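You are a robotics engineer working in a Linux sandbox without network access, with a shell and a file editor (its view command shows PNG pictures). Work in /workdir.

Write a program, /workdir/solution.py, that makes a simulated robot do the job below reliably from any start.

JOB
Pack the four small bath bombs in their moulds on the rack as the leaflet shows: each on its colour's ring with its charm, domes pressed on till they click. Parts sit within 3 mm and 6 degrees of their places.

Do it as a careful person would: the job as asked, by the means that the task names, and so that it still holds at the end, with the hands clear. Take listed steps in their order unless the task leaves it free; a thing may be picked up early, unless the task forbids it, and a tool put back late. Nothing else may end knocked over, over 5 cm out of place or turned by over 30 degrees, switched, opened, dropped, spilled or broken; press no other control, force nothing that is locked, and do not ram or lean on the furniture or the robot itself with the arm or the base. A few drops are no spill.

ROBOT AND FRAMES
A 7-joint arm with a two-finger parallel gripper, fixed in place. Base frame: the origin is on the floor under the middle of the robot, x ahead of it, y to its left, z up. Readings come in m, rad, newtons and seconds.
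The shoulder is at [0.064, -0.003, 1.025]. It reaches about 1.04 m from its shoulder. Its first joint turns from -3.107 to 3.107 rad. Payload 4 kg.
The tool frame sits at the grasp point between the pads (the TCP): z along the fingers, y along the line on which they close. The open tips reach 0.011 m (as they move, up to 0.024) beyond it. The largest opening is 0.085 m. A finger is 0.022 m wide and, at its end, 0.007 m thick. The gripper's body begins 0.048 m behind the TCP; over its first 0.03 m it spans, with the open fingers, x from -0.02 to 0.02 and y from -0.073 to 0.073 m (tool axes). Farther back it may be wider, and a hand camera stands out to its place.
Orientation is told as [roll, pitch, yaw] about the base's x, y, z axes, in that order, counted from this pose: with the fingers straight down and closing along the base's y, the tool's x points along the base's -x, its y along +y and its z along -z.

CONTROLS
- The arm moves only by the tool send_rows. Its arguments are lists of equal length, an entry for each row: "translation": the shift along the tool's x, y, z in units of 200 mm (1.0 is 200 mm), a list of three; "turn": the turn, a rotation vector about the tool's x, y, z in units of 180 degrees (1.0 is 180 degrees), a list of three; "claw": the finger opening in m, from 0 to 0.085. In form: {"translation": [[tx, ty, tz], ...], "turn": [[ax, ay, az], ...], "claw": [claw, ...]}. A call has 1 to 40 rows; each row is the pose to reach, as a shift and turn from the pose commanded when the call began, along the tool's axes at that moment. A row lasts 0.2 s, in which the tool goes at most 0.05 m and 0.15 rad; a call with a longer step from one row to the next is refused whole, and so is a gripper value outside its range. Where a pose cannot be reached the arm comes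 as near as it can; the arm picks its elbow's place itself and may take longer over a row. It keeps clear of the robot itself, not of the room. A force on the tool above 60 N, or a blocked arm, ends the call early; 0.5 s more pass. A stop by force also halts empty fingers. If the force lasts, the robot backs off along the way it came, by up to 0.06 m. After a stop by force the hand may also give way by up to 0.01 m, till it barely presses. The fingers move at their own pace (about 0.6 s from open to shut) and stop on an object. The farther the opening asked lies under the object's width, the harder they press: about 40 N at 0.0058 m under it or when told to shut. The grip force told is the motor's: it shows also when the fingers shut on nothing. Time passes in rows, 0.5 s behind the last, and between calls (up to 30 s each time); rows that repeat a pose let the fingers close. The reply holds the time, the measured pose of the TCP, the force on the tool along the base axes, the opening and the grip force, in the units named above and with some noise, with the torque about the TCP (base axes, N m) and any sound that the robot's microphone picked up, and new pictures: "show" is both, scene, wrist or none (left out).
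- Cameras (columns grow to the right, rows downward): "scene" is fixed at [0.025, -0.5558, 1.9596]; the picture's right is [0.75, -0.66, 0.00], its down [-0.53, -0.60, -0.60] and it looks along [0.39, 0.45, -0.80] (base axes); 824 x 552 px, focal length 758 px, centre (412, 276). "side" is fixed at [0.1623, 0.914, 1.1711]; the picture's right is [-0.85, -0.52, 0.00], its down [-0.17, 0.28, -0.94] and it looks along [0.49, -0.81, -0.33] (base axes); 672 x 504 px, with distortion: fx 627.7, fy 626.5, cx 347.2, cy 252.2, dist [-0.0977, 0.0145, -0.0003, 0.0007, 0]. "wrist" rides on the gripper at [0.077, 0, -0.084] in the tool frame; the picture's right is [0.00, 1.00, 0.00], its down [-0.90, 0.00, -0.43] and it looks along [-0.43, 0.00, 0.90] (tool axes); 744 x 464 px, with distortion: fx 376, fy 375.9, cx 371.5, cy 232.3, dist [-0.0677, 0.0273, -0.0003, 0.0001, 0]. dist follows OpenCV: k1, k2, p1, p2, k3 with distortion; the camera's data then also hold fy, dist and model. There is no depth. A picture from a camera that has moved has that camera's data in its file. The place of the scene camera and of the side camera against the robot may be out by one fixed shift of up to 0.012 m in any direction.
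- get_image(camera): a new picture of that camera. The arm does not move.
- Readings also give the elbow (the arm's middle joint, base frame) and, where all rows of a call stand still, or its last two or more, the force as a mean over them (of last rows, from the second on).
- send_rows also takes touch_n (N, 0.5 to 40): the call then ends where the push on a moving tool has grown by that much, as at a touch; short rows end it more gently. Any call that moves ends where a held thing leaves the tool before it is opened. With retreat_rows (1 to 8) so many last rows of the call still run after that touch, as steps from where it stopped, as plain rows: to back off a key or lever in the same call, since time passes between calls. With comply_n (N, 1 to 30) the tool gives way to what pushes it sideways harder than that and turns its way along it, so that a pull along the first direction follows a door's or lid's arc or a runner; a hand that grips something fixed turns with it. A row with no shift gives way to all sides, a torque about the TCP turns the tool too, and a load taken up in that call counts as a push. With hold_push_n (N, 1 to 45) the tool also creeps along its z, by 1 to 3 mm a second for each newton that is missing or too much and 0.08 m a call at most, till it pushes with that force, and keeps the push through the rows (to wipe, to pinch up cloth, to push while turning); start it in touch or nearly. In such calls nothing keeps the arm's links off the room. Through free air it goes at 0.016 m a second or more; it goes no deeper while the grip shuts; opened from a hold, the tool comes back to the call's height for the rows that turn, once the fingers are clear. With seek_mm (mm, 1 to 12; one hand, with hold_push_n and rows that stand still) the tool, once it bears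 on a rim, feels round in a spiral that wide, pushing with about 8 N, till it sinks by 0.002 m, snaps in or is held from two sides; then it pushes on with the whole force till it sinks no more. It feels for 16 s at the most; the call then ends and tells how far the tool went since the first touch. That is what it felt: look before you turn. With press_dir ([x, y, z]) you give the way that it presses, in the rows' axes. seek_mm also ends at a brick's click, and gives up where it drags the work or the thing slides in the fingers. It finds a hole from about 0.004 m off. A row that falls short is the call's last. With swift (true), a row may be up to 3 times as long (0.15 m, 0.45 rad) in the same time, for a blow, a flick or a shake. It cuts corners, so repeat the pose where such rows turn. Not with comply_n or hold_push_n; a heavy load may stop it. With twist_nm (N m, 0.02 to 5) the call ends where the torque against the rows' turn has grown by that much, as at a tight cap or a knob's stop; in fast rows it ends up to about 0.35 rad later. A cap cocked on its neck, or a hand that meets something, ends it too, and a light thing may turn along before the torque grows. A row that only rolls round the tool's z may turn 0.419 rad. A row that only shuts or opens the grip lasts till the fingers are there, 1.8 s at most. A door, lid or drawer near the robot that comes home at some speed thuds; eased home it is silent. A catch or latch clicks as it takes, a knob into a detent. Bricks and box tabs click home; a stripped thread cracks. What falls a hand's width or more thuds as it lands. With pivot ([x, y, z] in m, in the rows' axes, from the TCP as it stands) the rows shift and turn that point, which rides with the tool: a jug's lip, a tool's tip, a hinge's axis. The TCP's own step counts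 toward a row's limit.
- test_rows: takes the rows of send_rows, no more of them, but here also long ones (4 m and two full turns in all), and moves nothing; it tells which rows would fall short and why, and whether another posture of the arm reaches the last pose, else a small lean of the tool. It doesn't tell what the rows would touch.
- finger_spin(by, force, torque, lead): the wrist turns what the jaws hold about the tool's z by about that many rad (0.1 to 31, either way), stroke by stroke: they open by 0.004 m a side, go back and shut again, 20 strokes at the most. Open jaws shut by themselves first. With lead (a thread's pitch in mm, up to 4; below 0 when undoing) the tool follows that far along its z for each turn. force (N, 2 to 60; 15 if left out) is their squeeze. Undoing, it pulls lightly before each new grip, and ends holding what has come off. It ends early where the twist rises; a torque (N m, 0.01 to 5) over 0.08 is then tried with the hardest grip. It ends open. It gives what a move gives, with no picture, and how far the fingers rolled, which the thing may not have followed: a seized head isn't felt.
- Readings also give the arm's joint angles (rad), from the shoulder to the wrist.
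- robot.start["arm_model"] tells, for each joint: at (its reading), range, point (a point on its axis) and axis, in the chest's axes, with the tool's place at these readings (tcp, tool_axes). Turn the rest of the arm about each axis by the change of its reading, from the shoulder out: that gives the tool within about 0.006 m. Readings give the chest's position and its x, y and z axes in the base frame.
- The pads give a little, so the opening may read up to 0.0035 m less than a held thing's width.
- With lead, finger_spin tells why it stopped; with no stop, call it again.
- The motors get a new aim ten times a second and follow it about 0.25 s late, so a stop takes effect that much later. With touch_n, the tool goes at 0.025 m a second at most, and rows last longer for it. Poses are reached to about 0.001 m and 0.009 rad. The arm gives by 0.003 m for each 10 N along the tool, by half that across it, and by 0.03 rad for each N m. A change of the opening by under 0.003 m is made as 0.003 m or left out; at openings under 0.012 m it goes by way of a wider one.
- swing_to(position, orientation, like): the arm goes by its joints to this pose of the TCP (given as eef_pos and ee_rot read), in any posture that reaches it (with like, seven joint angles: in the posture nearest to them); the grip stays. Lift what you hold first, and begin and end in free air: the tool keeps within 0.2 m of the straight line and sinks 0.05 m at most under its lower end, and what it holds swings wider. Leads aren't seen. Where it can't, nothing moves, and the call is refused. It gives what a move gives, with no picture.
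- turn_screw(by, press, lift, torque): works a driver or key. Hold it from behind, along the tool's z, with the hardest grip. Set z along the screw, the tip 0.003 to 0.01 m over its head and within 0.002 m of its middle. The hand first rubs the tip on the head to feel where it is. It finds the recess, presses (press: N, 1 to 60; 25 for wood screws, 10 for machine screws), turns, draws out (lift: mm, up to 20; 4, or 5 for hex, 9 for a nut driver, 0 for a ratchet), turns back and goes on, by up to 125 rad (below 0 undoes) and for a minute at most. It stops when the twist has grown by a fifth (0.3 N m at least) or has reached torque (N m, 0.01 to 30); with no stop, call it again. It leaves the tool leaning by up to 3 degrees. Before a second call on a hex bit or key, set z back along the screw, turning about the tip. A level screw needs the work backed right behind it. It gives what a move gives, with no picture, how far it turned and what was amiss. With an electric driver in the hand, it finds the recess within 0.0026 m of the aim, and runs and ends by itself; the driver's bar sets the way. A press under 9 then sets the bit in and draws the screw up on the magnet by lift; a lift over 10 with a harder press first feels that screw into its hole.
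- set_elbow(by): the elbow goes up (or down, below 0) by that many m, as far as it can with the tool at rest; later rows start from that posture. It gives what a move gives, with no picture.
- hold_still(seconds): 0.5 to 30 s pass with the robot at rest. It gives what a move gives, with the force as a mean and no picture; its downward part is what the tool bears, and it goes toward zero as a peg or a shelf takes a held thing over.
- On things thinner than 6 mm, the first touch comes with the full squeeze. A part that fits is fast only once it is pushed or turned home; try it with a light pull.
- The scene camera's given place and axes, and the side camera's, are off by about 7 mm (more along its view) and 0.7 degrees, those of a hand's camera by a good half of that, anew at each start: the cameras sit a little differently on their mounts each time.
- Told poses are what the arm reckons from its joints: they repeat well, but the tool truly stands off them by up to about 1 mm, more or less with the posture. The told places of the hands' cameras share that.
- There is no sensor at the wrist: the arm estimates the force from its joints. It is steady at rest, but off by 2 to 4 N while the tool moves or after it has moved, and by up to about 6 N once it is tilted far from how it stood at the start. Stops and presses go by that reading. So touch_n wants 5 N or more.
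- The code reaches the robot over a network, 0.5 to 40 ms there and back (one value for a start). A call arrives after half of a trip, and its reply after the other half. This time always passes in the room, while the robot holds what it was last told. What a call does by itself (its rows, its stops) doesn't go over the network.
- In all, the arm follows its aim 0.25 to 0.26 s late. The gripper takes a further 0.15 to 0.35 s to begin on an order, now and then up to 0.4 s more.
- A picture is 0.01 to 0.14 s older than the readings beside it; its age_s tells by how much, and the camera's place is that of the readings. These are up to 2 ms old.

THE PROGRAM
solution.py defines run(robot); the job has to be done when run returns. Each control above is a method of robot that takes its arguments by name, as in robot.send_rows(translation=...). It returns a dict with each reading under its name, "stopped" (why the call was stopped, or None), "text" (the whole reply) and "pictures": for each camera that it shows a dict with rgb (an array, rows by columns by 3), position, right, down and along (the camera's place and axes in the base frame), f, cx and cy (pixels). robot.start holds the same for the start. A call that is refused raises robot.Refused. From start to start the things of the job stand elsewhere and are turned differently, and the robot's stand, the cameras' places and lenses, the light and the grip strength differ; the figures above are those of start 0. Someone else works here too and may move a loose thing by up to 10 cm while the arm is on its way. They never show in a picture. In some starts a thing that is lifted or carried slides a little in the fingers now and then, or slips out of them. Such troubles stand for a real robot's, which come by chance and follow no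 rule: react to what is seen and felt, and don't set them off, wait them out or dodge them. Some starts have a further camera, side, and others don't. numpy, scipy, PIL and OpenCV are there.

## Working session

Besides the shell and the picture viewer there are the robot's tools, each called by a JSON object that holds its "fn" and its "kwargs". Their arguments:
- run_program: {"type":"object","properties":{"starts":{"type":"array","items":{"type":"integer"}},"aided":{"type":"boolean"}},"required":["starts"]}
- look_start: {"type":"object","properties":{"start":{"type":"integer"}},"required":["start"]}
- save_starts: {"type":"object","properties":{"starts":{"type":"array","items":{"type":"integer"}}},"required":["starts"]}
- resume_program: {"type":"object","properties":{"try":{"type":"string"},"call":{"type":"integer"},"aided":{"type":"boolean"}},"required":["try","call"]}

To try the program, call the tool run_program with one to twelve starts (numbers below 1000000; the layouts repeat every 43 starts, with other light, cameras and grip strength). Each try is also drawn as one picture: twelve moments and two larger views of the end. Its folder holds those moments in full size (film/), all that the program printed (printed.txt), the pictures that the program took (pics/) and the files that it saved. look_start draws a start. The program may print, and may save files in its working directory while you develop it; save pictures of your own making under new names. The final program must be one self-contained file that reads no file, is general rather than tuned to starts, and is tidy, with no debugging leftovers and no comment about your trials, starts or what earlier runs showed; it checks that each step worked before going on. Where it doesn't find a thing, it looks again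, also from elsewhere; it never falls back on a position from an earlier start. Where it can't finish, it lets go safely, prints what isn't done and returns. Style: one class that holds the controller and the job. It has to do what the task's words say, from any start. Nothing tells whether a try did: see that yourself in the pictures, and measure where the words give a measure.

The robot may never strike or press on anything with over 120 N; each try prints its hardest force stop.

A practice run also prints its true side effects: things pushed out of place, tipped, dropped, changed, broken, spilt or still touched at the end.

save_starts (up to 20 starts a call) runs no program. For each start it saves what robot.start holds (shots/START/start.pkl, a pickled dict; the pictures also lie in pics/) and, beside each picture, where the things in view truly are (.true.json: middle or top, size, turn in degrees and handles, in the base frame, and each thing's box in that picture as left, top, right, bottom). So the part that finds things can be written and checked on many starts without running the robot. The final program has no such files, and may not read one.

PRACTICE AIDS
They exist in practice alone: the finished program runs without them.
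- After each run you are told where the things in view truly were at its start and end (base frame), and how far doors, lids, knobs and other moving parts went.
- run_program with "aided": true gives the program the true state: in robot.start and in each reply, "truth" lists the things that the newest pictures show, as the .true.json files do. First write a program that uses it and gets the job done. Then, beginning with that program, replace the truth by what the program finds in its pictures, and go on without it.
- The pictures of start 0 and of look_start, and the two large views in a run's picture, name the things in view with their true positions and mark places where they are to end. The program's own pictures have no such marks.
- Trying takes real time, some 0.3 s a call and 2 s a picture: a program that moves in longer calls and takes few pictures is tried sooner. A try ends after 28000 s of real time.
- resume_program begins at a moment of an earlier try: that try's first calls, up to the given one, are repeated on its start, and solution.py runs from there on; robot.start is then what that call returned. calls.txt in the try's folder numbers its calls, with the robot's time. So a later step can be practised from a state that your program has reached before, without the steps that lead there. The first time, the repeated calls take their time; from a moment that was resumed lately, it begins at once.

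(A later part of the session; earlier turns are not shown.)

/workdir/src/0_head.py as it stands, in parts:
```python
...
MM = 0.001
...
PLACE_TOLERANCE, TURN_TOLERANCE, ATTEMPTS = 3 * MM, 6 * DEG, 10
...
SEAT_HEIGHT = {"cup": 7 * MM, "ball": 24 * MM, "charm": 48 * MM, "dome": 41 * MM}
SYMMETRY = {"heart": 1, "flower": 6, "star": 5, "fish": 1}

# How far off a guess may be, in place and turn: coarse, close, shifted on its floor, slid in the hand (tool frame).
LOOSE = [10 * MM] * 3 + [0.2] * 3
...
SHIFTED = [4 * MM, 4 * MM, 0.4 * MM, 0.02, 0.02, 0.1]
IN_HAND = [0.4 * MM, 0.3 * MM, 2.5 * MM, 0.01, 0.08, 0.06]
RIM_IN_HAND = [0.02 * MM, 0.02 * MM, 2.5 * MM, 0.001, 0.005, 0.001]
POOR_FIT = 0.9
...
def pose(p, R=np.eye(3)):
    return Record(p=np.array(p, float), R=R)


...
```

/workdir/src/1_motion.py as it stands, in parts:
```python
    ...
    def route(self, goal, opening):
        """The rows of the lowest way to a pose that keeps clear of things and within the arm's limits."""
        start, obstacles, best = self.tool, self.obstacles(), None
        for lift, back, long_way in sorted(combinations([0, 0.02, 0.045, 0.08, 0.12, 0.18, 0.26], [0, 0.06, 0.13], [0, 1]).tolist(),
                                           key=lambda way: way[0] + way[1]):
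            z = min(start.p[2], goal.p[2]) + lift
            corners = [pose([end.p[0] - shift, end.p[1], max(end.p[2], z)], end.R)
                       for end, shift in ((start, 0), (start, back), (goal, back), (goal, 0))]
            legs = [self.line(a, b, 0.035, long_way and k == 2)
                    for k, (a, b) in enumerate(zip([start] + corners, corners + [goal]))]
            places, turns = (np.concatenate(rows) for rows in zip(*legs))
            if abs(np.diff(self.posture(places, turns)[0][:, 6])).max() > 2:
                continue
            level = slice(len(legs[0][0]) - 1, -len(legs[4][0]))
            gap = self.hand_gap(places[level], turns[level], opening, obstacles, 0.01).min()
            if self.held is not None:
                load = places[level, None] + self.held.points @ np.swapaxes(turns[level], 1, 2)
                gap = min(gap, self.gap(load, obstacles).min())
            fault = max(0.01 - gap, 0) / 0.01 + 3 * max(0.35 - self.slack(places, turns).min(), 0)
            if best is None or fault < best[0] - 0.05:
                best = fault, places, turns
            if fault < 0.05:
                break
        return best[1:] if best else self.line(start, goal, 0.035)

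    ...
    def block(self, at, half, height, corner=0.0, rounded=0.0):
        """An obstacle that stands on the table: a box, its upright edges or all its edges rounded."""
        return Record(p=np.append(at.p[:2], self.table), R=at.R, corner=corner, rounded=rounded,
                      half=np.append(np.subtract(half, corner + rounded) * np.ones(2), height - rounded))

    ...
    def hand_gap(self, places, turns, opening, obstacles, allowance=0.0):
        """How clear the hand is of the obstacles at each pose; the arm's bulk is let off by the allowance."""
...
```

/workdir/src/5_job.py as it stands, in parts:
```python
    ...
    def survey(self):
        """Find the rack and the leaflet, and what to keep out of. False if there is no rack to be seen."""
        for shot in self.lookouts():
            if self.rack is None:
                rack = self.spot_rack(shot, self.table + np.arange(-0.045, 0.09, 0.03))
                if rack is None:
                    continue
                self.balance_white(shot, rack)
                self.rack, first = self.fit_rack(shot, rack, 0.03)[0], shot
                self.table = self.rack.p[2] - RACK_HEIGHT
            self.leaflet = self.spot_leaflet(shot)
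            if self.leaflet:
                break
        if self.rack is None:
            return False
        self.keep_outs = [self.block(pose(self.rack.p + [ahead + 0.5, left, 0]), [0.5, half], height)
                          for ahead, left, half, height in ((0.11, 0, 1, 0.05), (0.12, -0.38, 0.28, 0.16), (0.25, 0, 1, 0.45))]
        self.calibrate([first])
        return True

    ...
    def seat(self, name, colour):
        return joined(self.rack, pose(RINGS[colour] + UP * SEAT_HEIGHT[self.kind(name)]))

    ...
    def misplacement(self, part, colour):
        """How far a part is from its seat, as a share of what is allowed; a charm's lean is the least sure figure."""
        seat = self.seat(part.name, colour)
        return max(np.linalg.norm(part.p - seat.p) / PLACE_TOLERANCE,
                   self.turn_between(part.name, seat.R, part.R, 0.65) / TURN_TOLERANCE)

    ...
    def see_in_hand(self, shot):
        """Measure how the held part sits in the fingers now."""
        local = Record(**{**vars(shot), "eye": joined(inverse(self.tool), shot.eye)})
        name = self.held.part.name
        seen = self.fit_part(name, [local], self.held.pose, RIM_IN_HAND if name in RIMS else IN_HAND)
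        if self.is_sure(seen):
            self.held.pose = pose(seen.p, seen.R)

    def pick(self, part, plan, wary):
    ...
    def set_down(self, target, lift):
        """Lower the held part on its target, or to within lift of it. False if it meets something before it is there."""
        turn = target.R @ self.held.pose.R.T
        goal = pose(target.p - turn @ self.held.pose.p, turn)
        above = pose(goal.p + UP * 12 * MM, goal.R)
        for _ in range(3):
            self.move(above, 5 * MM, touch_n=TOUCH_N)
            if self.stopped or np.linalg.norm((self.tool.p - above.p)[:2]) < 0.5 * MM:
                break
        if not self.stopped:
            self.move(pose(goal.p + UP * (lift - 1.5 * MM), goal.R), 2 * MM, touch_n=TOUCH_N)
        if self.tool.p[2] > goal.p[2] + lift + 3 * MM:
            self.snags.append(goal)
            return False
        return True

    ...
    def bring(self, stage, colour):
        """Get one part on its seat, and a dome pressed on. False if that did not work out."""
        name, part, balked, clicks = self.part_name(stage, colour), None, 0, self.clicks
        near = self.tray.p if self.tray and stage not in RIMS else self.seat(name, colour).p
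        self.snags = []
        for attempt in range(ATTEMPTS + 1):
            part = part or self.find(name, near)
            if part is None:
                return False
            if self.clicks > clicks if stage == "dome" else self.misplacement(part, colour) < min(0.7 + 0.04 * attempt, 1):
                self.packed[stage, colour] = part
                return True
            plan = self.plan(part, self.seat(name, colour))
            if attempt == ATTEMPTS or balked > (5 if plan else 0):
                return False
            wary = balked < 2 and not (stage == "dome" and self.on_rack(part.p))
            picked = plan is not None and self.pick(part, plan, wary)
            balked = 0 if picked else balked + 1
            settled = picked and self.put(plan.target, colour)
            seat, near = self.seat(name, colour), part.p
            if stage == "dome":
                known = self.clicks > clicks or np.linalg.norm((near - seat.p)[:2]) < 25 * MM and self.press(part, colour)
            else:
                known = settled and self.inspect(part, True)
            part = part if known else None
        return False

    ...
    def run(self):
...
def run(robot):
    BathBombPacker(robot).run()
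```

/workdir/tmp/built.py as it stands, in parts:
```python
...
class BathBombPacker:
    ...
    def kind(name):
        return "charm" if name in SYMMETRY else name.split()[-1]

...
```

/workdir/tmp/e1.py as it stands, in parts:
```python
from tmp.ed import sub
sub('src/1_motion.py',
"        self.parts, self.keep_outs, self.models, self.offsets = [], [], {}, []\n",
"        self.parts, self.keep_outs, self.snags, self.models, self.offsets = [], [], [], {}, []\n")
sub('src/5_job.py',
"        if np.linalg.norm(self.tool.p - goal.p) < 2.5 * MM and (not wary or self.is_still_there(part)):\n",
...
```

```bash
cd /workdir && cat > tmp/e2.py <<'EOF'
from tmp.ed import sub
sub('src/0_head.py',
'SYMMETRY = {"heart"','SETTLES_FROM = {"cup": 3 * MM, "ball": 3.5 * MM, "charm": 5 * MM, "dome": 4.3 * MM}\nSYMMETRY = {"heart"',
"IN_HAND = [0.4 * MM, 0.3 * MM, 2.5 * MM, 0.01, 0.08, 0.06]\nRIM_IN_HAND = [0.02 * MM, 0.02 * MM, 2.5 * MM,",
"IN_HAND = [0.3 * MM, 0.2 * MM, 1.5 * MM, 0.005, 0.015, 0.06]\nRIM_IN_HAND = [0.02 * MM, 0.02 * MM, 1.5 * MM,",
"# How far off a guess may be,",
"""# Zones behind the rack, where the table's other things stand: (begins ahead of it, middle to its left, half width, height).
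KEEP_OUTS = ((0.095, 0.0, 1.0, 0.05), (0.07, -0.39, 0.28, 0.165), (0.25, 0.0, 1.0, 0.45))

# How far off a guess may be,""")
sub('src/1_motion.py',
"""            gap = self.hand_gap(places[level], turns[level], opening, obstacles, 0.01).min()
""","""            gap = min(self.hand_gap(places[level], turns[level], opening, obstacles, 0.01).min(),
                      self.hand_gap(places[level], turns[level], opening, self.keep_outs).min() + 0.012)
""")
sub('src/5_job.py',
"""        self.keep_outs = [self.block(pose(self.rack.p + [ahead + 0.5, left, 0]), [0.5, half], height)
                          for ahead, left, half, height in ((0.11, 0, 1, 0.05), (0.12, -0.38, 0.28, 0.16), (0.25, 0, 1, 0.45))]
""","""        self.keep_outs = [self.block(pose(self.rack.p + [ahead + 0.5, left, 0]), [0.5, half], height, 0.06)
                          for ahead, left, half, height in KEEP_OUTS]
""",
'''        """How far a part is from its seat, as a share of what is allowed; a charm's lean is the least sure figure."""''',
'''        """How far a part is from its seat, as a share of what is allowed; height and a charm's lean are the least sure."""''',
"np.linalg.norm(part.p - seat.p) / PLACE_TOLERANCE,","np.linalg.norm((part.p - seat.p) * [1, 1, 0.75]) / PLACE_TOLERANCE,",
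'''        """Measure how the held part sits in the fingers now."""''','''        """Measure how the held part sits in the fingers now; one shot does not tell a round part's lean."""''',
"            self.held.pose = pose(seen.p, seen.R)\n","            self.held.pose = pose(seen.p, seen.R if name in SYMMETRY else self.held.pose.R)\n",
"        if self.tool.p[2] > goal.p[2] + lift + 3 * MM:\n","        if self.tool.p[2] - goal.p[2] > max(lift + 3 * MM, SETTLES_FROM[self.kind(self.held.part.name)]):\n",
"""            if self.clicks > clicks if stage == "dome" else self.misplacement(part, colour) < min(0.7 + 0.04 * attempt, 1):
""","""            good_enough = min(0.7 + 0.04 * attempt + 0.12 * balked, 1)
            if self.clicks > clicks if stage == "dome" else self.misplacement(part, colour) < good_enough:
""",
"balked > (5 if plan else 0)","balked > (5 if plan else 1)")
EOF
python -m tmp.e2 && python -m tmp.mk dbg && python -m tmp.smoke 022_start97 120 | tail -5
```

```text
1723 lines

EVENTS
 19    71   home
packed 0 calls 22 pics 14 time 74.4
```

{"fn": "run_program", "kwargs": {"starts": [97,98,100,102,108,111], "aided": true}}

```text
start 97: the program ran to its end; ended at 761 s after 259 calls; force stops 0; side effects: none; picture: runs/023_start97/film.png
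truly, at the start (base frame, m): mould rack middle [0.561, 0.051, 0.749], turned -86.0 degrees; mould cup middle [0.469, -0.11, 0.758], turned -90.0 degrees; small pink bath ball middle [0.503, 0.285, 0.767], turned -89.0 degrees; red heart charm middle [0.418, 0.346, 0.755], turned -134.0 degrees; mould cup middle [0.469, -0.197, 0.758], turned -90.0 degrees; small yellow bath ball middle [0.501, 0.433, 0.767], turned -89.0 degrees; purple flower charm middle [0.437, 0.287, 0.756], turned -89.0 degrees; mould cup middle [0.469, -0.284, 0.758], turned -90.0 degrees; small green bath ball middle [0.505, 0.211, 0.767], turned -89.0 degrees; orange star charm middle [0.431, 0.455, 0.753], turned -112.0 degrees; mould cup middle [0.469, -0.371, 0.758], turned -90.0 degrees; small blue bath ball middle [0.502, 0.359, 0.767], turned -89.0 degrees; teal fish charm middle [0.423, 0.188, 0.752], turned -35.0 degrees; mould dome middle [0.555, -0.11, 0.769], turned -90.0 degrees; mould dome middle [0.555, -0.197, 0.769], turned -90.0 degrees; mould dome middle [0.555, -0.284, 0.769], turned -90.0 degrees
truly, at the end (base frame, m): mould rack middle [0.562, 0.051, 0.749], turned -86.0 degrees; mould cup middle [0.608, 0.012, 0.765], turned -176.0 degrees; small pink bath ball middle [0.602, 0.098, 0.782], turned 34.0 degrees; red heart charm middle [0.602, 0.097, 0.806], turned -88.0 degrees; mould cup middle [0.602, 0.097, 0.765], turned 93.0 degrees; small yellow bath ball middle [0.608, 0.011, 0.782], turned -175.0 degrees; purple flower charm middle [0.608, 0.011, 0.806], turned 154.0 degrees; mould cup middle [0.522, 0.005, 0.765], turned -56.0 degrees; small green bath ball middle [0.516, 0.092, 0.782], turned 111.0 degrees; orange star charm middle [0.515, 0.093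, 0.806], turned 58.0 degrees; mould cup middle [0.516, 0.092, 0.765], turned -175.0 degrees; small blue bath ball middle [0.523, 0.006, 0.782], turned 109.0 degrees; teal fish charm middle [0.523, 0.006, 0.806], turned -86.0 degrees; mould dome middle [0.608, 0.012, 0.797], turned 124.0 degrees; mould dome middle [0.602, 0.097, 0.797], turned 19.0 degrees; mould dome middle [0.522, 0.005, 0.797], turned 79.0 degrees
 0.2 w 58.0 spare 14.0 lean 0->0 seated True lift 0.0 cpu 0.2
225   676     guarded free [0.4,-0.4,-0.4] [-1.9 -0.7 -0.2]
225   676   at grasp True [-0.4,-0.0,0.5] support=0.94 agreement=0.93 sure=1.00 n0 dome [555.5,-283.7,767.8] t0.3 | err [0.5,0.3,-1.2] t0
226   678     claw 52.5 56.4 17.7
227   684   rack True [-0.9,0.2,0.0]
227   684   in hand [-0.0,0.0,-0.3] 0.0 support=0.85 agreement=0.85 sure=1.00 n0 dome [522.4,6.8,857.5] t0.2 | err [0.4,0.8,-1.5] t1
228   686     guarded free [0.4,-0.1,-0.1] [-1.7  0.   0.9]
229   688     guarded free [0.0,-0.0,0.3] [ 0.4 -0.9  2.2]
229   688   set down True [-0.0,-0.0,-1.2]
230   690     claw 67.0 67.6 0.1
233   696     guarded free [-1.1,0.2,-0.4] [-0.6  0.3  0.2]
234   698     guarded TOUCH [0.7,-0.1,7.7] [-1.5 -0.4  1.3]
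234   698   feel -0.3 [0.7,-0.1,-0.3] lean 0 [-1.5 -0.4  1.3]
236   700     guarded free [0.5,-0.6,3.9] [-2.1  0.4 15.8]
237   701      heard: snap
237   701     guarded free [0.7,-0.4,2.8] [-2.7  0.4 21.8]
238   703   press True 1
238   703 BRING dome green
240   710   inspect True 2 dome [555.4,-370.6,767.6] t0.1 | err [33.4,-375.6,-29.4] t0 support=0.96 agreement=0.85 sure=1.00 n0
240   710   plan cost 0.3 w 58.0 spare 14.0 lean 0->0 seated True lift 0.0 cpu 0.2
242   717     guarded free [0.5,0.1,-0.3] [-0.5  0.1  1.5]
242   717   at grasp True [-0.3,-0.4,0.6] support=0.94 agreement=0.94 sure=1.00 n0 dome [555.4,-370.6,767.6] t0.1 | err [33.4,-375.6,-29.4] t0
243   719     claw 52.5 56.4 14.9
244   724   rack True [1.2,0.4,0.0]
244   724   in hand [-0.0,0.0,-0.7] 0.0 support=0.72 agreement=0.72 sure=1.00 n0 dome [514.7,92.0,857.8] t0.1 | err [-7.3,87.0,60.8] t0
245   726     guarded free [0.3,-0.2,-0.2] [-1.5  0.   1.2]
246   728     guarded free [0.4,0.3,0.7] [-2.2 -0.9  2.3]
246   728   set down True [0.4,0.3,-0.8]
247   730     claw 67.0 66.7 0.0
250   736     guarded free [-0.2,0.1,0.0] [-1.1  0.5  0.3]
251   739     guarded TOUCH [0.5,0.1,7.7] [-0.7 -0.2  2.3]
251   739   feel -0.3 [0.5,0.1,-0.3] lean 0 [-0.7 -0.2  2.3]
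252   740     guarded free [0.1,0.2,3.7] [-0.8 -0.9  8.8]
253   740     guarded free [0.7,0.0,3.9] [-2.4 -1.  16.8]
254   741      heard: snap
254   741     guarded free [0.0,-0.4,2.9] [-3.2 -0.5 22.8]
255   743   press True 1
255   743   home
259   761     claw 85.0 85.1 0.1
All four bath bombs are packed.
EVENTS
137   430 stock [476.2,323.5,739.6] tray [476.1,323.4,749.6]
182   564   misplacement heart 0.92 [-1.7,0.6,1.2] 8.5
packed 16 calls 260 pics 118 time 761.3

start 98: the program ran to its end; ended at 718 s after 265 calls; force stops 0; side effects: none; picture: runs/023_start98/film.png
truly, at the start (base frame, m): mould rack middle [0.605, -0.05, 0.749], turned -90.0 degrees; mould cup middle [0.526, -0.209, 0.758], turned -87.0 degrees; small pink bath ball middle [0.557, 0.191, 0.767], turned -89.0 degrees; red heart charm middle [0.489, 0.261, 0.756], turned -89.0 degrees; mould cup middle [0.53, -0.296, 0.758], turned -87.0 degrees; small yellow bath ball middle [0.554, 0.339, 0.767], turned -89.0 degrees; purple flower charm middle [0.491, 0.193, 0.756], turned -89.0 degrees; mould cup middle [0.535, -0.383, 0.758], turned -87.0 degrees; small green bath ball middle [0.558, 0.117, 0.767], turned -89.0 degrees; orange star charm middle [0.486, 0.361, 0.753], turned 114.0 degrees; mould cup middle [0.535, -0.488, 0.758], turned 110.0 degrees; small blue bath ball middle [0.555, 0.265, 0.767], turned -89.0 degrees; teal fish charm middle [0.492, 0.125, 0.756], turned -89.0 degrees; mould dome middle [0.612, -0.204, 0.769], turned -87.0 degrees; mould dome middle [0.616, -0.291, 0.769], turned -87.0 degrees; mould dome middle [0.621, -0.378, 0.769], turned -87.0 degrees
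truly, at the end (base frame, m): mould rack middle [0.605, -0.05, 0.749], turned -90.0 degrees; mould cup middle [0.649, -0.007, 0.765], turned 168.0 degrees; small pink bath ball middle [0.649, -0.007, 0.782], turned 31.0 degrees; red heart charm middle [0.649, -0.007, 0.806], turned -90.0 degrees; mould cup middle [0.649, -0.093, 0.765], turned -177.0 degrees; small yellow bath ball middle [0.649, -0.094, 0.782], turned 106.0 degrees; purple flower charm middle [0.65, -0.093, 0.806], turned 150.0 degrees; mould cup middle [0.562, -0.008, 0.765], turned -176.0 degrees; small green bath ball middle [0.562, -0.007, 0.782], turned 107.0 degrees; orange star charm middle [0.562, -0.007, 0.806], turned 127.0 degrees; mould cup middle [0.563, -0.093, 0.765], turned 20.0 degrees; small blue bath ball middle [0.563, -0.093, 0.782], turned 31.0 degrees; teal fish charm middle [0.563, -0.093, 0.806], turned -89.0 degrees; mould dome middle [0.649, -0.007, 0.797], turned 18.0 degrees; mould dome middle [0.649, -0.093, 0.797], turned 48.0 degrees; mould dome middle [0.562, -0.008, 0.797], turned 123.0 degrees
G dome green
229   620   inspect True 2 dome [620.4,-377.4,768.4] t0.1 | err [-0.6,0.6,-0.6] t0 support=0.98 agreement=0.96 sure=1.00 n0
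229   620   plan cost 0.5 w 58.0 spare 14.0 lean 8->8 seated True lift 0.0 cpu 0.2
231   628     guarded free [0.3,0.6,0.9] [ 0.7 -0.3  1.7]
231   628   at grasp True [0.9,0.2,0.6] support=0.99 agreement=0.97 sure=1.00 n0 dome [620.4,-377.4,768.4] t0.1 | err [-0.6,0.6,-0.6] t0
232   631     claw 52.5 56.3 12.1
233   638   in hand [0.0,0.0,0.0] 0.0 none dome [563.2,-6.1,858.4] t0.2 | err [0.2,0.9,-1.6] t0
234   641     guarded free [-0.2,0.4,-0.1] [ 1.4 -0.1  0.7]
235   643     guarded free [-0.2,-0.2,0.5] [0.6 1.  1.6]
235   643   set down True [-0.2,-0.2,-1.0]
236   645     claw 67.0 66.9 0.0
239   652     guarded free [-0.5,-0.4,-0.5] [1.4 0.2 1.5]
240   654     guarded TOUCH [1.0,0.5,7.8] [0.4 1.1 2.2]
240   654   feel -0.2 [0.9,0.5,-0.2] lean 0 [0.4 1.1 2.2]
242   656     guarded free [0.4,-0.2,3.8] [-1.2  0.7 15. ]
243   657      heard: snap
243   657     guarded free [0.5,0.1,2.6] [-2.4  0.2 19.6]
244   658   press True 1
244   658 BRING dome blue
246   666   inspect True 2 dome [624.9,-464.4,768.6] t0.2 | err [-24.1,-371.4,-28.4] t0 support=0.99 agreement=0.91 sure=1.00 n0
246   666   plan cost 0.7 w 58.0 spare 14.0 lean 8->7 seated True lift 0.0 cpu 0.1
248   676     guarded free [0.9,0.5,-0.3] [-0.4  0.2  0.8]
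248   676   at grasp True [0.3,-0.1,0.1] support=0.97 agreement=0.97 sure=1.00 n0 dome [624.9,-464.4,768.6] t0.2 | err [-24.1,-371.4,-28.4] t0
249   677     claw 52.5 56.1 11.8
250   682   rack True [0.6,0.4,0.0]
250   682   in hand [-0.0,0.0,-0.3] 0.0 support=0.69 agreement=0.67 sure=1.00 n0 dome [560.8,-92.9,858.0] t0.3 | err [-1.2,-84.9,61.0] t0
251   684     guarded free [-0.0,0.3,0.0] [0.9 0.9 2.4]
252   686     guarded free [0.2,-0.1,1.4] [0.8 0.7 5.1]
252   686   set down True [0.2,-0.1,-0.1]
253   688     claw 67.0 67.5 0.1
256   695     guarded free [-0.6,-0.0,-0.4] [ 0.4 -0.5  2. ]
257   697     guarded TOUCH [0.7,-0.6,7.5] [0.5 0.4 2.1]
257   697   feel -0.5 [0.7,-0.6,-0.5] lean 0 [0.5 0.4 2.1]
259   699     guarded free [0.5,-0.3,4.2] [-0.5  1.  14.4]
260   700      heard: snap
260   700     guarded free [0.5,-0.2,2.7] [-1.1  1.4 20.2]
261   701   press True 1
261   701   home
265   718     claw 85.0 85.1 0.0
All four bath bombs are packed.
EVENTS
174   490   misplacement fish 1.01 [0.1,-1.0,-0.0] 6.1
188   523   misplacement heart 1.04 [0.7,0.0,-0.6] 9.5
packed 16 calls 266 pics 119 time 717.5

start 100: the program ran to its end; ended at 714 s after 254 calls; force stops 0; side effects: none; picture: runs/023_start100/film.png
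truly, at the start (base frame, m): mould rack middle [0.621, -0.053, 0.749], turned -93.0 degrees; mould cup middle [0.519, -0.21, 0.758], turned -90.0 degrees; small pink bath ball middle [0.541, 0.181, 0.767], turned -90.0 degrees; red heart charm middle [0.474, 0.252, 0.756], turned -90.0 degrees; mould cup middle [0.519, -0.297, 0.758], turned -90.0 degrees; small yellow bath ball middle [0.541, 0.329, 0.767], turned -90.0 degrees; purple flower charm middle [0.475, 0.184, 0.756], turned -90.0 degrees; mould cup middle [0.519, -0.384, 0.758], turned -90.0 degrees; small green bath ball middle [0.54, 0.107, 0.767], turned -90.0 degrees; orange star charm middle [0.476, 0.32, 0.756], turned -90.0 degrees; mould cup middle [0.519, -0.471, 0.758], turned -90.0 degrees; small blue bath ball middle [0.541, 0.255, 0.767], turned -90.0 degrees; teal fish charm middle [0.474, 0.116, 0.756], turned -90.0 degrees; mould dome middle [0.605, -0.21, 0.769], turned -90.0 degrees; mould dome middle [0.605, -0.297, 0.769], turned -90.0 degrees; mould dome middle [0.605, -0.384, 0.769], turned -90.0 degrees
truly, at the end (base frame, m): mould rack middle [0.556, -0.035, 0.749], turned -93.0 degrees; mould cup middle [0.602, 0.006, 0.765], turned 177.0 degrees; small pink bath ball middle [0.601, 0.006, 0.782], turned 26.0 degrees; red heart charm middle [0.601, 0.007, 0.806], turned -94.0 degrees; mould cup middle [0.597, -0.08, 0.765], turned 177.0 degrees; small yellow bath ball middle [0.597, -0.081, 0.782], turned 27.0 degrees; purple flower charm middle [0.598, -0.081, 0.806], turned 28.0 degrees; mould cup middle [0.516, 0.01, 0.765], turned 177.0 degrees; small green bath ball middle [0.516, 0.01, 0.782], turned 26.0 degrees; orange star charm middle [0.516, 0.01, 0.806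], turned -21.0 degrees; mould cup middle [0.511, -0.076, 0.765], turned 161.0 degrees; small blue bath ball middle [0.511, -0.076, 0.782], turned -18.0 degrees; teal fish charm middle [0.511, -0.075, 0.806], turned -91.0 degrees; mould dome middle [0.602, 0.006, 0.797], turned -63.0 degrees; mould dome middle [0.597, -0.08, 0.797], turned -122.0 degrees; mould dome middle [0.516, 0.01, 0.797], turned 86.0 degrees
lean 1->0 seated True lift 0.0 cpu 0.2
218   634     guarded free [-0.2,-0.3,0.1] [-0.2  0.9  0.7]
218   634   at grasp True [0.2,0.4,0.1] support=0.99 agreement=0.99 sure=1.00 n0 dome [605.7,-383.5,768.7] t0.6 | err [0.7,0.5,-0.3] t0
219   636     claw 52.5 56.8 11.0
220   642   in hand [-0.0,0.0,0.9] 0.0 support=0.70 agreement=0.70 sure=1.00 n0 dome [513.5,10.2,857.7] t0.3 | err [0.5,-0.8,-1.3] t0
221   645     guarded free [-0.6,-0.2,0.0] [ 0.4  1.6 -0.2]
222   646     guarded free [1.3,0.2,0.0] [-0.2  1.5 -0.3]
223   647     guarded free [-0.1,0.1,-0.2] [-0.2  2.  -0.3]
224   649     guarded free [-0.3,-0.2,0.2] [-0.3  2.4  1.3]
224   649   set down True [-0.3,-0.2,-1.3]
225   651     claw 67.0 67.2 0.0
228   657     guarded free [-0.2,0.1,0.3] [-0.6  0.7  1. ]
229   659     guarded TOUCH [0.6,0.7,7.9] [-0.7  0.7  1.7]
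229   659   feel -0.1 [0.6,0.7,-0.1] lean 0 [-0.7  0.7  1.7]
230   660     guarded free [0.1,-0.4,3.7] [-0.9  1.3  8.1]
231   661     guarded free [0.9,-0.2,3.7] [-2.3  0.8 15.7]
232   662      heard: snap
232   662     guarded free [1.0,0.1,3.0] [-2.9  1.5 21.7]
233   663   press True 1
233   663 BRING dome blue
235   673   inspect True 2 dome [602.5,-487.2,768.6] t0.2 | err [5.5,-407.2,-28.4] t0 support=0.96 agreement=0.91 sure=1.00 n0
235   673   plan cost 0.4 w 58.0 spare 14.0 lean 7->8 seated True lift 0.0 cpu 0.1
237   679     guarded free [0.3,-0.1,0.2] [0.3 0.1 1.5]
237   679   at grasp True [0.1,-0.2,0.2] support=0.97 agreement=0.97 sure=1.00 n0 dome [602.5,-487.2,768.6] t0.2 | err [5.5,-407.2,-28.4] t0
238   681     claw 52.5 56.8 12.5
239   687   in hand [0.0,-0.0,1.7] 0.0 support=0.85 agreement=0.83 sure=1.00 n0 dome [510.0,-75.5,856.5] t0.1 | err [-6.0,-85.5,59.5] t0
240   690     guarded free [-0.1,-0.1,-0.2] [0.5 0.5 0.7]
241   692     guarded free [0.2,-0.1,0.1] [0.5 1.  0.4]
241   692   set down True [0.2,-0.1,-1.4]
242   693     claw 67.0 67.2 0.1
245   700     guarded free [-0.3,-0.6,-0.4] [0.4 0.3 0. ]
246   702     guarded TOUCH [0.4,-0.2,8.0] [0.8 1.1 2.1]
246   702   feel 0.0 [0.4,-0.2,0.0] lean 0 [0.8 1.1 2.1]
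247   703     guarded free [0.4,-0.1,3.8] [-0.3  1.7  9.3]
248   704     guarded free [0.5,0.0,3.7] [-0.5  1.3 16.9]
249   705      heard: snap
249   705     guarded free [0.2,-0.3,2.7] [-1.2  1.5 21.9]
250   706   press True 1
250   706   home
254   714     claw 85.0 85.1 0.0
All four bath bombs are packed.
EVENTS
178   542   misplacement fish 0.74 [-0.7,0.1,0.2] 5.5
packed 16 calls 255 pics 115 time 714.2

start 102: the program ran to its end; ended at 696 s after 258 calls; force stops 0; side effects: none; picture: runs/023_start102/film.png
truly, at the start (base frame, m): mould rack middle [0.663, -0.046, 0.749], turned -93.0 degrees; mould cup middle [0.549, -0.204, 0.758], turned -91.0 degrees; small pink bath ball middle [0.611, 0.173, 0.767], turned -90.0 degrees; red heart charm middle [0.524, 0.27, 0.759], turned -113.0 degrees; mould cup middle [0.547, -0.291, 0.758], turned -91.0 degrees; small yellow bath ball middle [0.611, 0.321, 0.767], turned -90.0 degrees; purple flower charm middle [0.539, 0.358, 0.759], turned -120.0 degrees; mould cup middle [0.546, -0.378, 0.758], turned -91.0 degrees; small green bath ball middle [0.611, 0.099, 0.767], turned -90.0 degrees; orange star charm middle [0.546, 0.312, 0.756], turned -90.0 degrees; mould cup middle [0.545, -0.465, 0.758], turned -91.0 degrees; small blue bath ball middle [0.611, 0.247, 0.767], turned -90.0 degrees; teal fish charm middle [0.545, 0.108, 0.756], turned -90.0 degrees; mould dome middle [0.635, -0.206, 0.769], turned -91.0 degrees; mould dome middle [0.633, -0.293, 0.769], turned -91.0 degrees; mould dome middle [0.632, -0.38, 0.769], turned -91.0 degrees
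truly, at the end (base frame, m): mould rack middle [0.663, -0.046, 0.749], turned -93.0 degrees; mould cup middle [0.708, -0.004, 0.765], turned 131.0 degrees; small pink bath ball middle [0.708, -0.004, 0.782], turned 146.0 degrees; red heart charm middle [0.708, -0.005, 0.806], turned -93.0 degrees; mould cup middle [0.705, -0.091, 0.765], turned 177.0 degrees; small yellow bath ball middle [0.705, -0.092, 0.782], turned -152.0 degrees; purple flower charm middle [0.705, -0.091, 0.806], turned -32.0 degrees; mould cup middle [0.623, -0.001, 0.765], turned 178.0 degrees; small green bath ball middle [0.623, -0.001, 0.782], turned 103.0 degrees; orange star charm middle [0.622, -0.002, 0.806], turned 125.0 degrees; mould cup middle [0.618, -0.087, 0.765], turned 176.0 degrees; small blue bath ball middle [0.618, -0.086, 0.782], turned -153.0 degrees; teal fish charm middle [0.618, -0.087, 0.806], turned -97.0 degrees; mould dome middle [0.708, -0.004, 0.797], turned 86.0 degrees; mould dome middle [0.705, -0.091, 0.797], turned 131.0 degrees; mould dome middle [0.623, -0.001, 0.797], turned -94.0 degrees
0 seated True lift 0.0 cpu 0.2
220   611     guarded free [0.1,0.8,-0.0] [ 0.7 -2.3  1.1]
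220   611   at grasp True [-0.2,-0.9,0.1] support=0.99 agreement=0.99 sure=1.00 n0 dome [632.6,-379.9,768.5] t0.2 | err [0.6,0.1,-0.5] t0
221   612     claw 52.5 56.2 12.6
222   617   rack True [0.4,-0.6,0.0]
222   617   in hand [0.0,-0.0,1.0] 0.0 support=0.97 agreement=0.97 sure=1.00 n0 dome [619.9,-1.6,857.9] t0.2 | err [-0.1,-0.6,-1.1] t0
223   620     guarded free [0.3,-0.5,0.2] [-0.6 -0.7  1.1]
224   621     guarded free [0.1,0.1,0.6] [-0.5 -0.9  0.9]
225   623     guarded free [0.1,0.2,-0.0] [ 2.3 -2.   0.7]
225   623   set down True [0.1,0.2,-1.5]
226   624     claw 67.0 66.9 0.1
229   631     guarded free [-0.6,-0.0,0.5] [ 0.9 -0.7  1.2]
230   633     guarded TOUCH [0.8,-0.1,7.8] [-0.9  0.4  0.4]
230   633   feel -0.2 [0.8,-0.1,-0.2] lean 0 [-0.9  0.4  0.4]
232   635     guarded free [0.8,0.2,4.0] [-3.8 -0.6 13.5]
233   636      heard: snap
233   636     guarded free [0.4,0.0,2.8] [-2.9 -1.  17.3]
234   637   press True 1
234   637 BRING dome blue
236   645   inspect True 2 dome [631.1,-467.2,768.5] t0.3 | err [-73.9,-376.2,-28.5] t0 support=0.95 agreement=0.90 sure=1.00 n0
236   645   plan cost 0.3 w 58.0 spare 14.0 lean 8->7 seated True lift 0.0 cpu 0.1
238   651     guarded free [0.4,-0.3,0.2] [ 1.1 -0.3  1.4]
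238   651   at grasp True [-0.2,-0.9,0.1] support=0.93 agreement=0.93 sure=1.00 n0 dome [631.1,-467.2,768.5] t0.3 | err [-73.9,-376.2,-28.5] t0
239   653     claw 52.5 56.2 15.4
240   657   in hand [0.0,0.0,0.2] 0.0 support=0.79 agreement=0.78 sure=1.00 n0 dome [619.0,-86.6,859.3] t0.2 | err [-4.0,-85.6,62.3] t0
241   660     guarded free [-0.1,-0.8,-0.9] [ 0.9 -1.   1.2]
242   660     guarded free [0.1,0.6,-0.2] [-0.2 -0.6  0.7]
243   662     guarded free [0.4,0.2,0.3] [ 0.6 -2.1  1.2]
244   664     guarded free [-0.4,-0.4,0.5] [-0.2 -2.1 -0.7]
244   664   set down True [-0.4,-0.4,-1.0]
245   665     claw 67.0 66.9 0.0
248   672     guarded free [-0.2,-0.1,0.3] [ 2.1 -0.8  1.5]
249   674     guarded TOUCH [0.8,-0.1,7.7] [ 0.8 -0.8  1.5]
249   674   feel -0.3 [0.8,-0.0,-0.3] lean 0 [ 0.8 -0.8  1.5]
251   676     guarded free [0.5,-0.2,3.9] [ 0.1  0.5 12.9]
252   677     guarded free [1.4,-0.3,3.5] [ 0.3 -0.5 18. ]
253   678      heard: snap
253   678     guarded free [0.7,-0.3,3.4] [-1.4 -0.3 23.4]
254   679   press True 1
254   679   home
258   696     claw 85.0 85.1 0.1
All four bath bombs are packed.
EVENTS

packed 16 calls 259 pics 113 time 696.4

start 108: the program ran to its end; ended at 1610 s after 363 calls; force stops 0; side effects: none; picture: runs/023_start108/film.png
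truly, at the start (base frame, m): mould rack middle [0.576, 0.094, 0.749], turned -92.0 degrees; mould cup middle [0.469, -0.06, 0.758], turned -90.0 degrees; small pink bath ball middle [0.499, 0.353, 0.767], turned -90.0 degrees; red heart charm middle [0.432, 0.424, 0.756], turned -90.0 degrees; mould cup middle [0.469, -0.147, 0.758], turned -90.0 degrees; small yellow bath ball middle [0.499, 0.501, 0.767], turned -90.0 degrees; purple flower charm middle [0.433, 0.356, 0.756], turned -90.0 degrees; mould cup middle [0.469, -0.234, 0.758], turned -90.0 degrees; small green bath ball middle [0.499, 0.279, 0.767], turned -90.0 degrees; orange star charm middle [0.434, 0.492, 0.756], turned -90.0 degrees; mould cup middle [0.445, -0.334, 0.758], turned 139.0 degrees; small blue bath ball middle [0.499, 0.427, 0.767], turned -90.0 degrees; teal fish charm middle [0.433, 0.288, 0.756], turned -90.0 degrees; mould dome middle [0.555, -0.06, 0.769], turned -90.0 degrees; mould dome middle [0.555, -0.147, 0.769], turned -90.0 degrees; mould dome middle [0.555, -0.234, 0.769], turned -90.0 degrees
truly, at the end (base frame, m): mould rack middle [0.576, 0.094, 0.749], turned -92.0 degrees; mould cup middle [0.621, 0.136, 0.765], turned 44.0 degrees; small pink bath ball middle [0.621, 0.136, 0.782], turned -15.0 degrees; red heart charm middle [0.621, 0.135, 0.806], turned -93.0 degrees; mould cup middle [0.618, 0.05, 0.765], turned 13.0 degrees; small yellow bath ball middle [0.618, 0.049, 0.782], turned -122.0 degrees; purple flower charm middle [0.618, 0.049, 0.806], turned -151.0 degrees; mould cup middle [0.535, 0.138, 0.765], turned 178.0 degrees; small green bath ball middle [0.535, 0.137, 0.782], turned 164.0 degrees; orange star charm middle [0.536, 0.138, 0.806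], turned -91.0 degrees; mould cup middle [0.532, 0.052, 0.765], turned 47.0 degrees; small blue bath ball middle [0.532, 0.053, 0.782], turned 103.0 degrees; teal fish charm middle [0.533, 0.053, 0.806], turned -92.0 degrees; mould dome middle [0.621, 0.136, 0.797], turned 74.0 degrees; mould dome middle [0.618, 0.05, 0.797], turned 88.0 degrees; mould dome middle [0.535, 0.138, 0.797], turned 118.0 degrees
0  1545   press True 1
340  1545 BRING dome blue
342  1553   inspect True 2 dome [554.0,-320.0,768.7] t0.6 | err [-64.0,-370.0,-28.3] t0 support=0.95 agreement=0.92 sure=1.00 n0
342  1553   plan cost 0.1 w 58.0 spare 14.0 lean 1->0 seated True lift 0.0 cpu 0.2
344  1560     guarded free [-0.8,0.2,-1.4] [1.7 0.4 1.5]
344  1560   at grasp True [0.2,0.1,0.3] support=0.97 agreement=0.96 sure=1.00 n0 dome [554.0,-320.0,768.7] t0.6 | err [-64.0,-370.0,-28.3] t0
345  1561     claw 52.5 56.7 12.0
346  1569   in hand [-0.0,-0.0,-0.9] 0.0 support=0.69 agreement=0.69 sure=1.00 n0 dome [532.0,52.3,860.3] t0.3 | err [-3.0,-85.7,63.3] t0
347  1572     guarded free [-0.8,0.2,-0.8] [ 1.7 -0.6  0.8]
348  1573     guarded free [0.7,-0.0,0.6] [ 0.9 -0.1  0.9]
349  1574     guarded free [-0.1,0.6,-0.4] [ 1.7 -0.1  1. ]
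350  1576     guarded free [0.2,-0.0,2.0] [ 0.7 -0.8  5.3]
350  1576   set down True [0.2,-0.0,0.5]
351  1578     claw 67.0 67.2 0.0
354  1584     guarded free [0.3,-0.0,-0.1] [ 0.9  0.9 -0.1]
355  1586     guarded TOUCH [0.5,0.2,7.7] [1.8 0.7 1.7]
355  1586   feel -0.3 [0.5,0.1,-0.3] lean 0 [1.8 0.7 1.7]
356  1587     guarded free [0.0,0.2,3.7] [1.6 0.3 8.1]
357  1588     guarded free [0.3,0.0,3.8] [ 0.7  0.9 15.5]
358  1589      heard: snap
358  1589     guarded free [0.7,-0.1,3.1] [-1.1  1.4 22.4]
359  1590   press True 1
359  1590   home
363  1610     claw 85.0 85.1 0.0
All four bath bombs are packed.
EVENTS
 55   188 stock [530.9,52.5,739.6] tray [472.8,390.7,749.6]
 57   198   fallen cup [554.4,-61.6,759.8] t40.3 | err [-63.6,-111.6,-5.2] t0 support=0.95 agreement=0.94 sure
 58   206   fallen None none cpu 9.3
 59   220   fallen None none cpu 12.2
 59   220   inspect False 4 cup [551.0,-131.9,770.0] t1.7 | err [-67.0,-181.9,5.0] t0 none
 61   239   fallen cup [631.7,144.5,757.4] t42.7 | err [11.7,8.5,-7.6] t0 support=0.72 agreement=0.23 sure=0.0
 62   248   fallen cup [610.0,136.7,769.5] t38.3 | err [-10.0,0.7,4.5] t0 support=0.70 agreement=0.19 sure=1.0
 62   248   ! no plan cup
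 64   262   inspect False 2 cup [610.2,136.9,769.5] t38.3 | err [-9.8,0.9,4.5] t0 support=0.98 agreement=0.66 
 66   268 stock [610.2,136.9,739.6] tray [472.8,390.7,749.6]
 68   280   fallen None none cpu 6.1
 68   280   inspect False 2 cup [618.2,45.9,755.4] t8.1 | err [0.2,-4.1,-9.6] t0 none
 70   292   fallen None none cpu 5.9
 71   302   fallen cup [553.4,-58.9,752.1] t49.2 | err [-64.6,-108.9,-12.9] t0 support=0.76 agreement=0.36 sur
packed 16 calls 364 pics 222 time 1609.6

start 111: the program ran to its end; ended at 702 s after 254 calls; force stops 0; side effects: none; picture: runs/023_start111/film.png
truly, at the start (base frame, m): mould rack middle [0.641, 0.001, 0.749], turned -91.0 degrees; mould cup middle [0.569, -0.16, 0.758], turned -90.0 degrees; small pink bath ball middle [0.611, 0.223, 0.767], turned -90.0 degrees; red heart charm middle [0.545, 0.294, 0.756], turned -90.0 degrees; mould cup middle [0.569, -0.247, 0.758], turned -90.0 degrees; small yellow bath ball middle [0.611, 0.371, 0.767], turned -90.0 degrees; purple flower charm middle [0.525, 0.235, 0.759], turned -31.0 degrees; mould cup middle [0.569, -0.334, 0.758], turned -90.0 degrees; small green bath ball middle [0.611, 0.149, 0.767], turned -90.0 degrees; orange star charm middle [0.546, 0.362, 0.756], turned -90.0 degrees; mould cup middle [0.574, -0.436, 0.758], turned -141.0 degrees; small blue bath ball middle [0.611, 0.297, 0.767], turned -90.0 degrees; teal fish charm middle [0.545, 0.158, 0.756], turned -90.0 degrees; mould dome middle [0.655, -0.16, 0.769], turned -90.0 degrees; mould dome middle [0.655, -0.247, 0.769], turned -90.0 degrees; mould dome middle [0.655, -0.334, 0.769], turned -90.0 degrees
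truly, at the end (base frame, m): mould rack middle [0.641, 0.001, 0.749], turned -91.0 degrees; mould cup middle [0.686, 0.043, 0.765], turned -151.0 degrees; small pink bath ball middle [0.685, 0.043, 0.782], turned 29.0 degrees; red heart charm middle [0.685, 0.043, 0.806], turned -90.0 degrees; mould cup middle [0.684, -0.043, 0.765], turned 178.0 degrees; small yellow bath ball middle [0.685, -0.043, 0.782], turned 104.0 degrees; purple flower charm middle [0.685, -0.044, 0.806], turned -91.0 degrees; mould cup middle [0.6, 0.045, 0.765], turned 178.0 degrees; small green bath ball middle [0.6, 0.045, 0.782], turned 104.0 degrees; orange star charm middle [0.599, 0.043, 0.806], turned 125.0 degrees; mould cup middle [0.598, -0.042, 0.765], turned 127.0 degrees; small blue bath ball middle [0.597, -0.042, 0.782], turned -31.0 degrees; teal fish charm middle [0.598, -0.042, 0.806], turned -91.0 degrees; mould dome middle [0.686, 0.043, 0.797], turned -1.0 degrees; mould dome middle [0.684, -0.043, 0.797], turned -166.0 degrees; mould dome middle [0.6, 0.045, 0.797], turned -31.0 degrees
   598      heard: snap
215   598     guarded free [0.3,-0.1,3.0] [-2.8 -0.3 20.3]
216   600   press True 1
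216   600 BRING dome green
218   607   inspect True 2 dome [654.9,-332.2,769.9] t0.2 | err [-0.1,1.8,0.9] t0 support=0.94 agreement=0.94 sure=1.00 n0
218   607   plan cost 0.7 w 58.0 spare 14.0 lean 8->7 seated True lift 0.0 cpu 0.2
220   618     guarded free [-0.3,0.7,0.4] [-0.6  0.3  0. ]
220   618   at grasp True [-0.3,-0.2,0.3] support=1.00 agreement=1.00 sure=1.00 n0 dome [654.9,-332.2,769.9] t0.2 | err [-0.1,1.8,0.9] t0
221   620     claw 52.5 56.9 12.3
222   624   in hand [-0.0,-0.0,0.3] 0.0 support=0.73 agreement=0.74 sure=1.00 n0 dome [597.7,45.7,859.8] t0.1 | err [-0.3,1.7,-0.2] t1
223   627     guarded free [0.4,-0.1,-0.2] [-0.7 -1.4 -0.3]
224   629     guarded free [0.5,0.1,0.7] [-1.2 -0.9  1.2]
224   629   set down True [0.5,0.1,-0.8]
225   630     claw 67.0 67.2 0.0
228   637     guarded free [0.1,-0.3,0.1] [-0.5 -0.5 -0.1]
229   639     guarded TOUCH [-0.0,-0.2,7.7] [-2.  -0.5  1.2]
229   639   feel -0.3 [-0.0,-0.2,-0.3] lean 0 [-2.  -0.5  1.2]
231   641     guarded free [0.7,0.3,3.7] [-3.3 -0.3 12.8]
232   642      heard: snap
232   642     guarded free [0.5,-0.3,3.0] [-4.5  0.1 18.3]
233   643   press True 1
233   643 BRING dome blue
235   652   inspect True 2 dome [654.8,-419.4,769.3] t0.4 | err [-29.2,-376.4,-27.7] t0 support=0.97 agreement=0.97 sure=1.00 n0
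235   652   plan cost 1.2 w 58.0 spare 14.0 lean 15->15 seated True lift 0.0 cpu 0.1
237   662     guarded free [-0.4,0.1,0.1] [-0.4 -0.2  0.8]
237   662   at grasp True [-0.0,0.4,0.8] support=0.97 agreement=0.94 sure=1.00 n0 dome [654.8,-419.4,769.3] t0.4 | err [-29.2,-376.4,-27.7] t0
238   663     claw 52.5 56.9 12.7
239   671   in hand [0.0,0.0,0.0] 0.0 none dome [596.3,-38.9,860.2] t0.2 | err [-3.7,-83.9,63.2] t0
240   674     guarded free [0.3,-0.3,-0.1] [ 0.2 -1.8  0.2]
241   676     guarded free [0.3,-0.3,0.3] [ 0.5 -0.8  1.1]
241   676   set down True [0.3,-0.3,-1.1]
242   678     claw 67.0 67.2 0.2
245   685     guarded free [-0.4,0.3,-0.3] [ 0.2 -0.7  0.8]
246   687     guarded TOUCH [0.9,0.3,7.7] [-0.4 -0.4  1.6]
246   687   feel -0.3 [0.9,0.3,-0.3] lean 0 [-0.4 -0.4  1.6]
248   689     guarded free [0.5,-0.1,3.9] [-1.8  0.1 12.9]
249   690      heard: snap
249   690     guarded free [0.6,0.3,2.7] [-2.3  0.8 17.8]
250   691   press True 1
250   691   home
254   702     claw 85.0 85.2 0.1
All four bath bombs are packed.
EVENTS

packed 16 calls 255 pics 113 time 702.5
```

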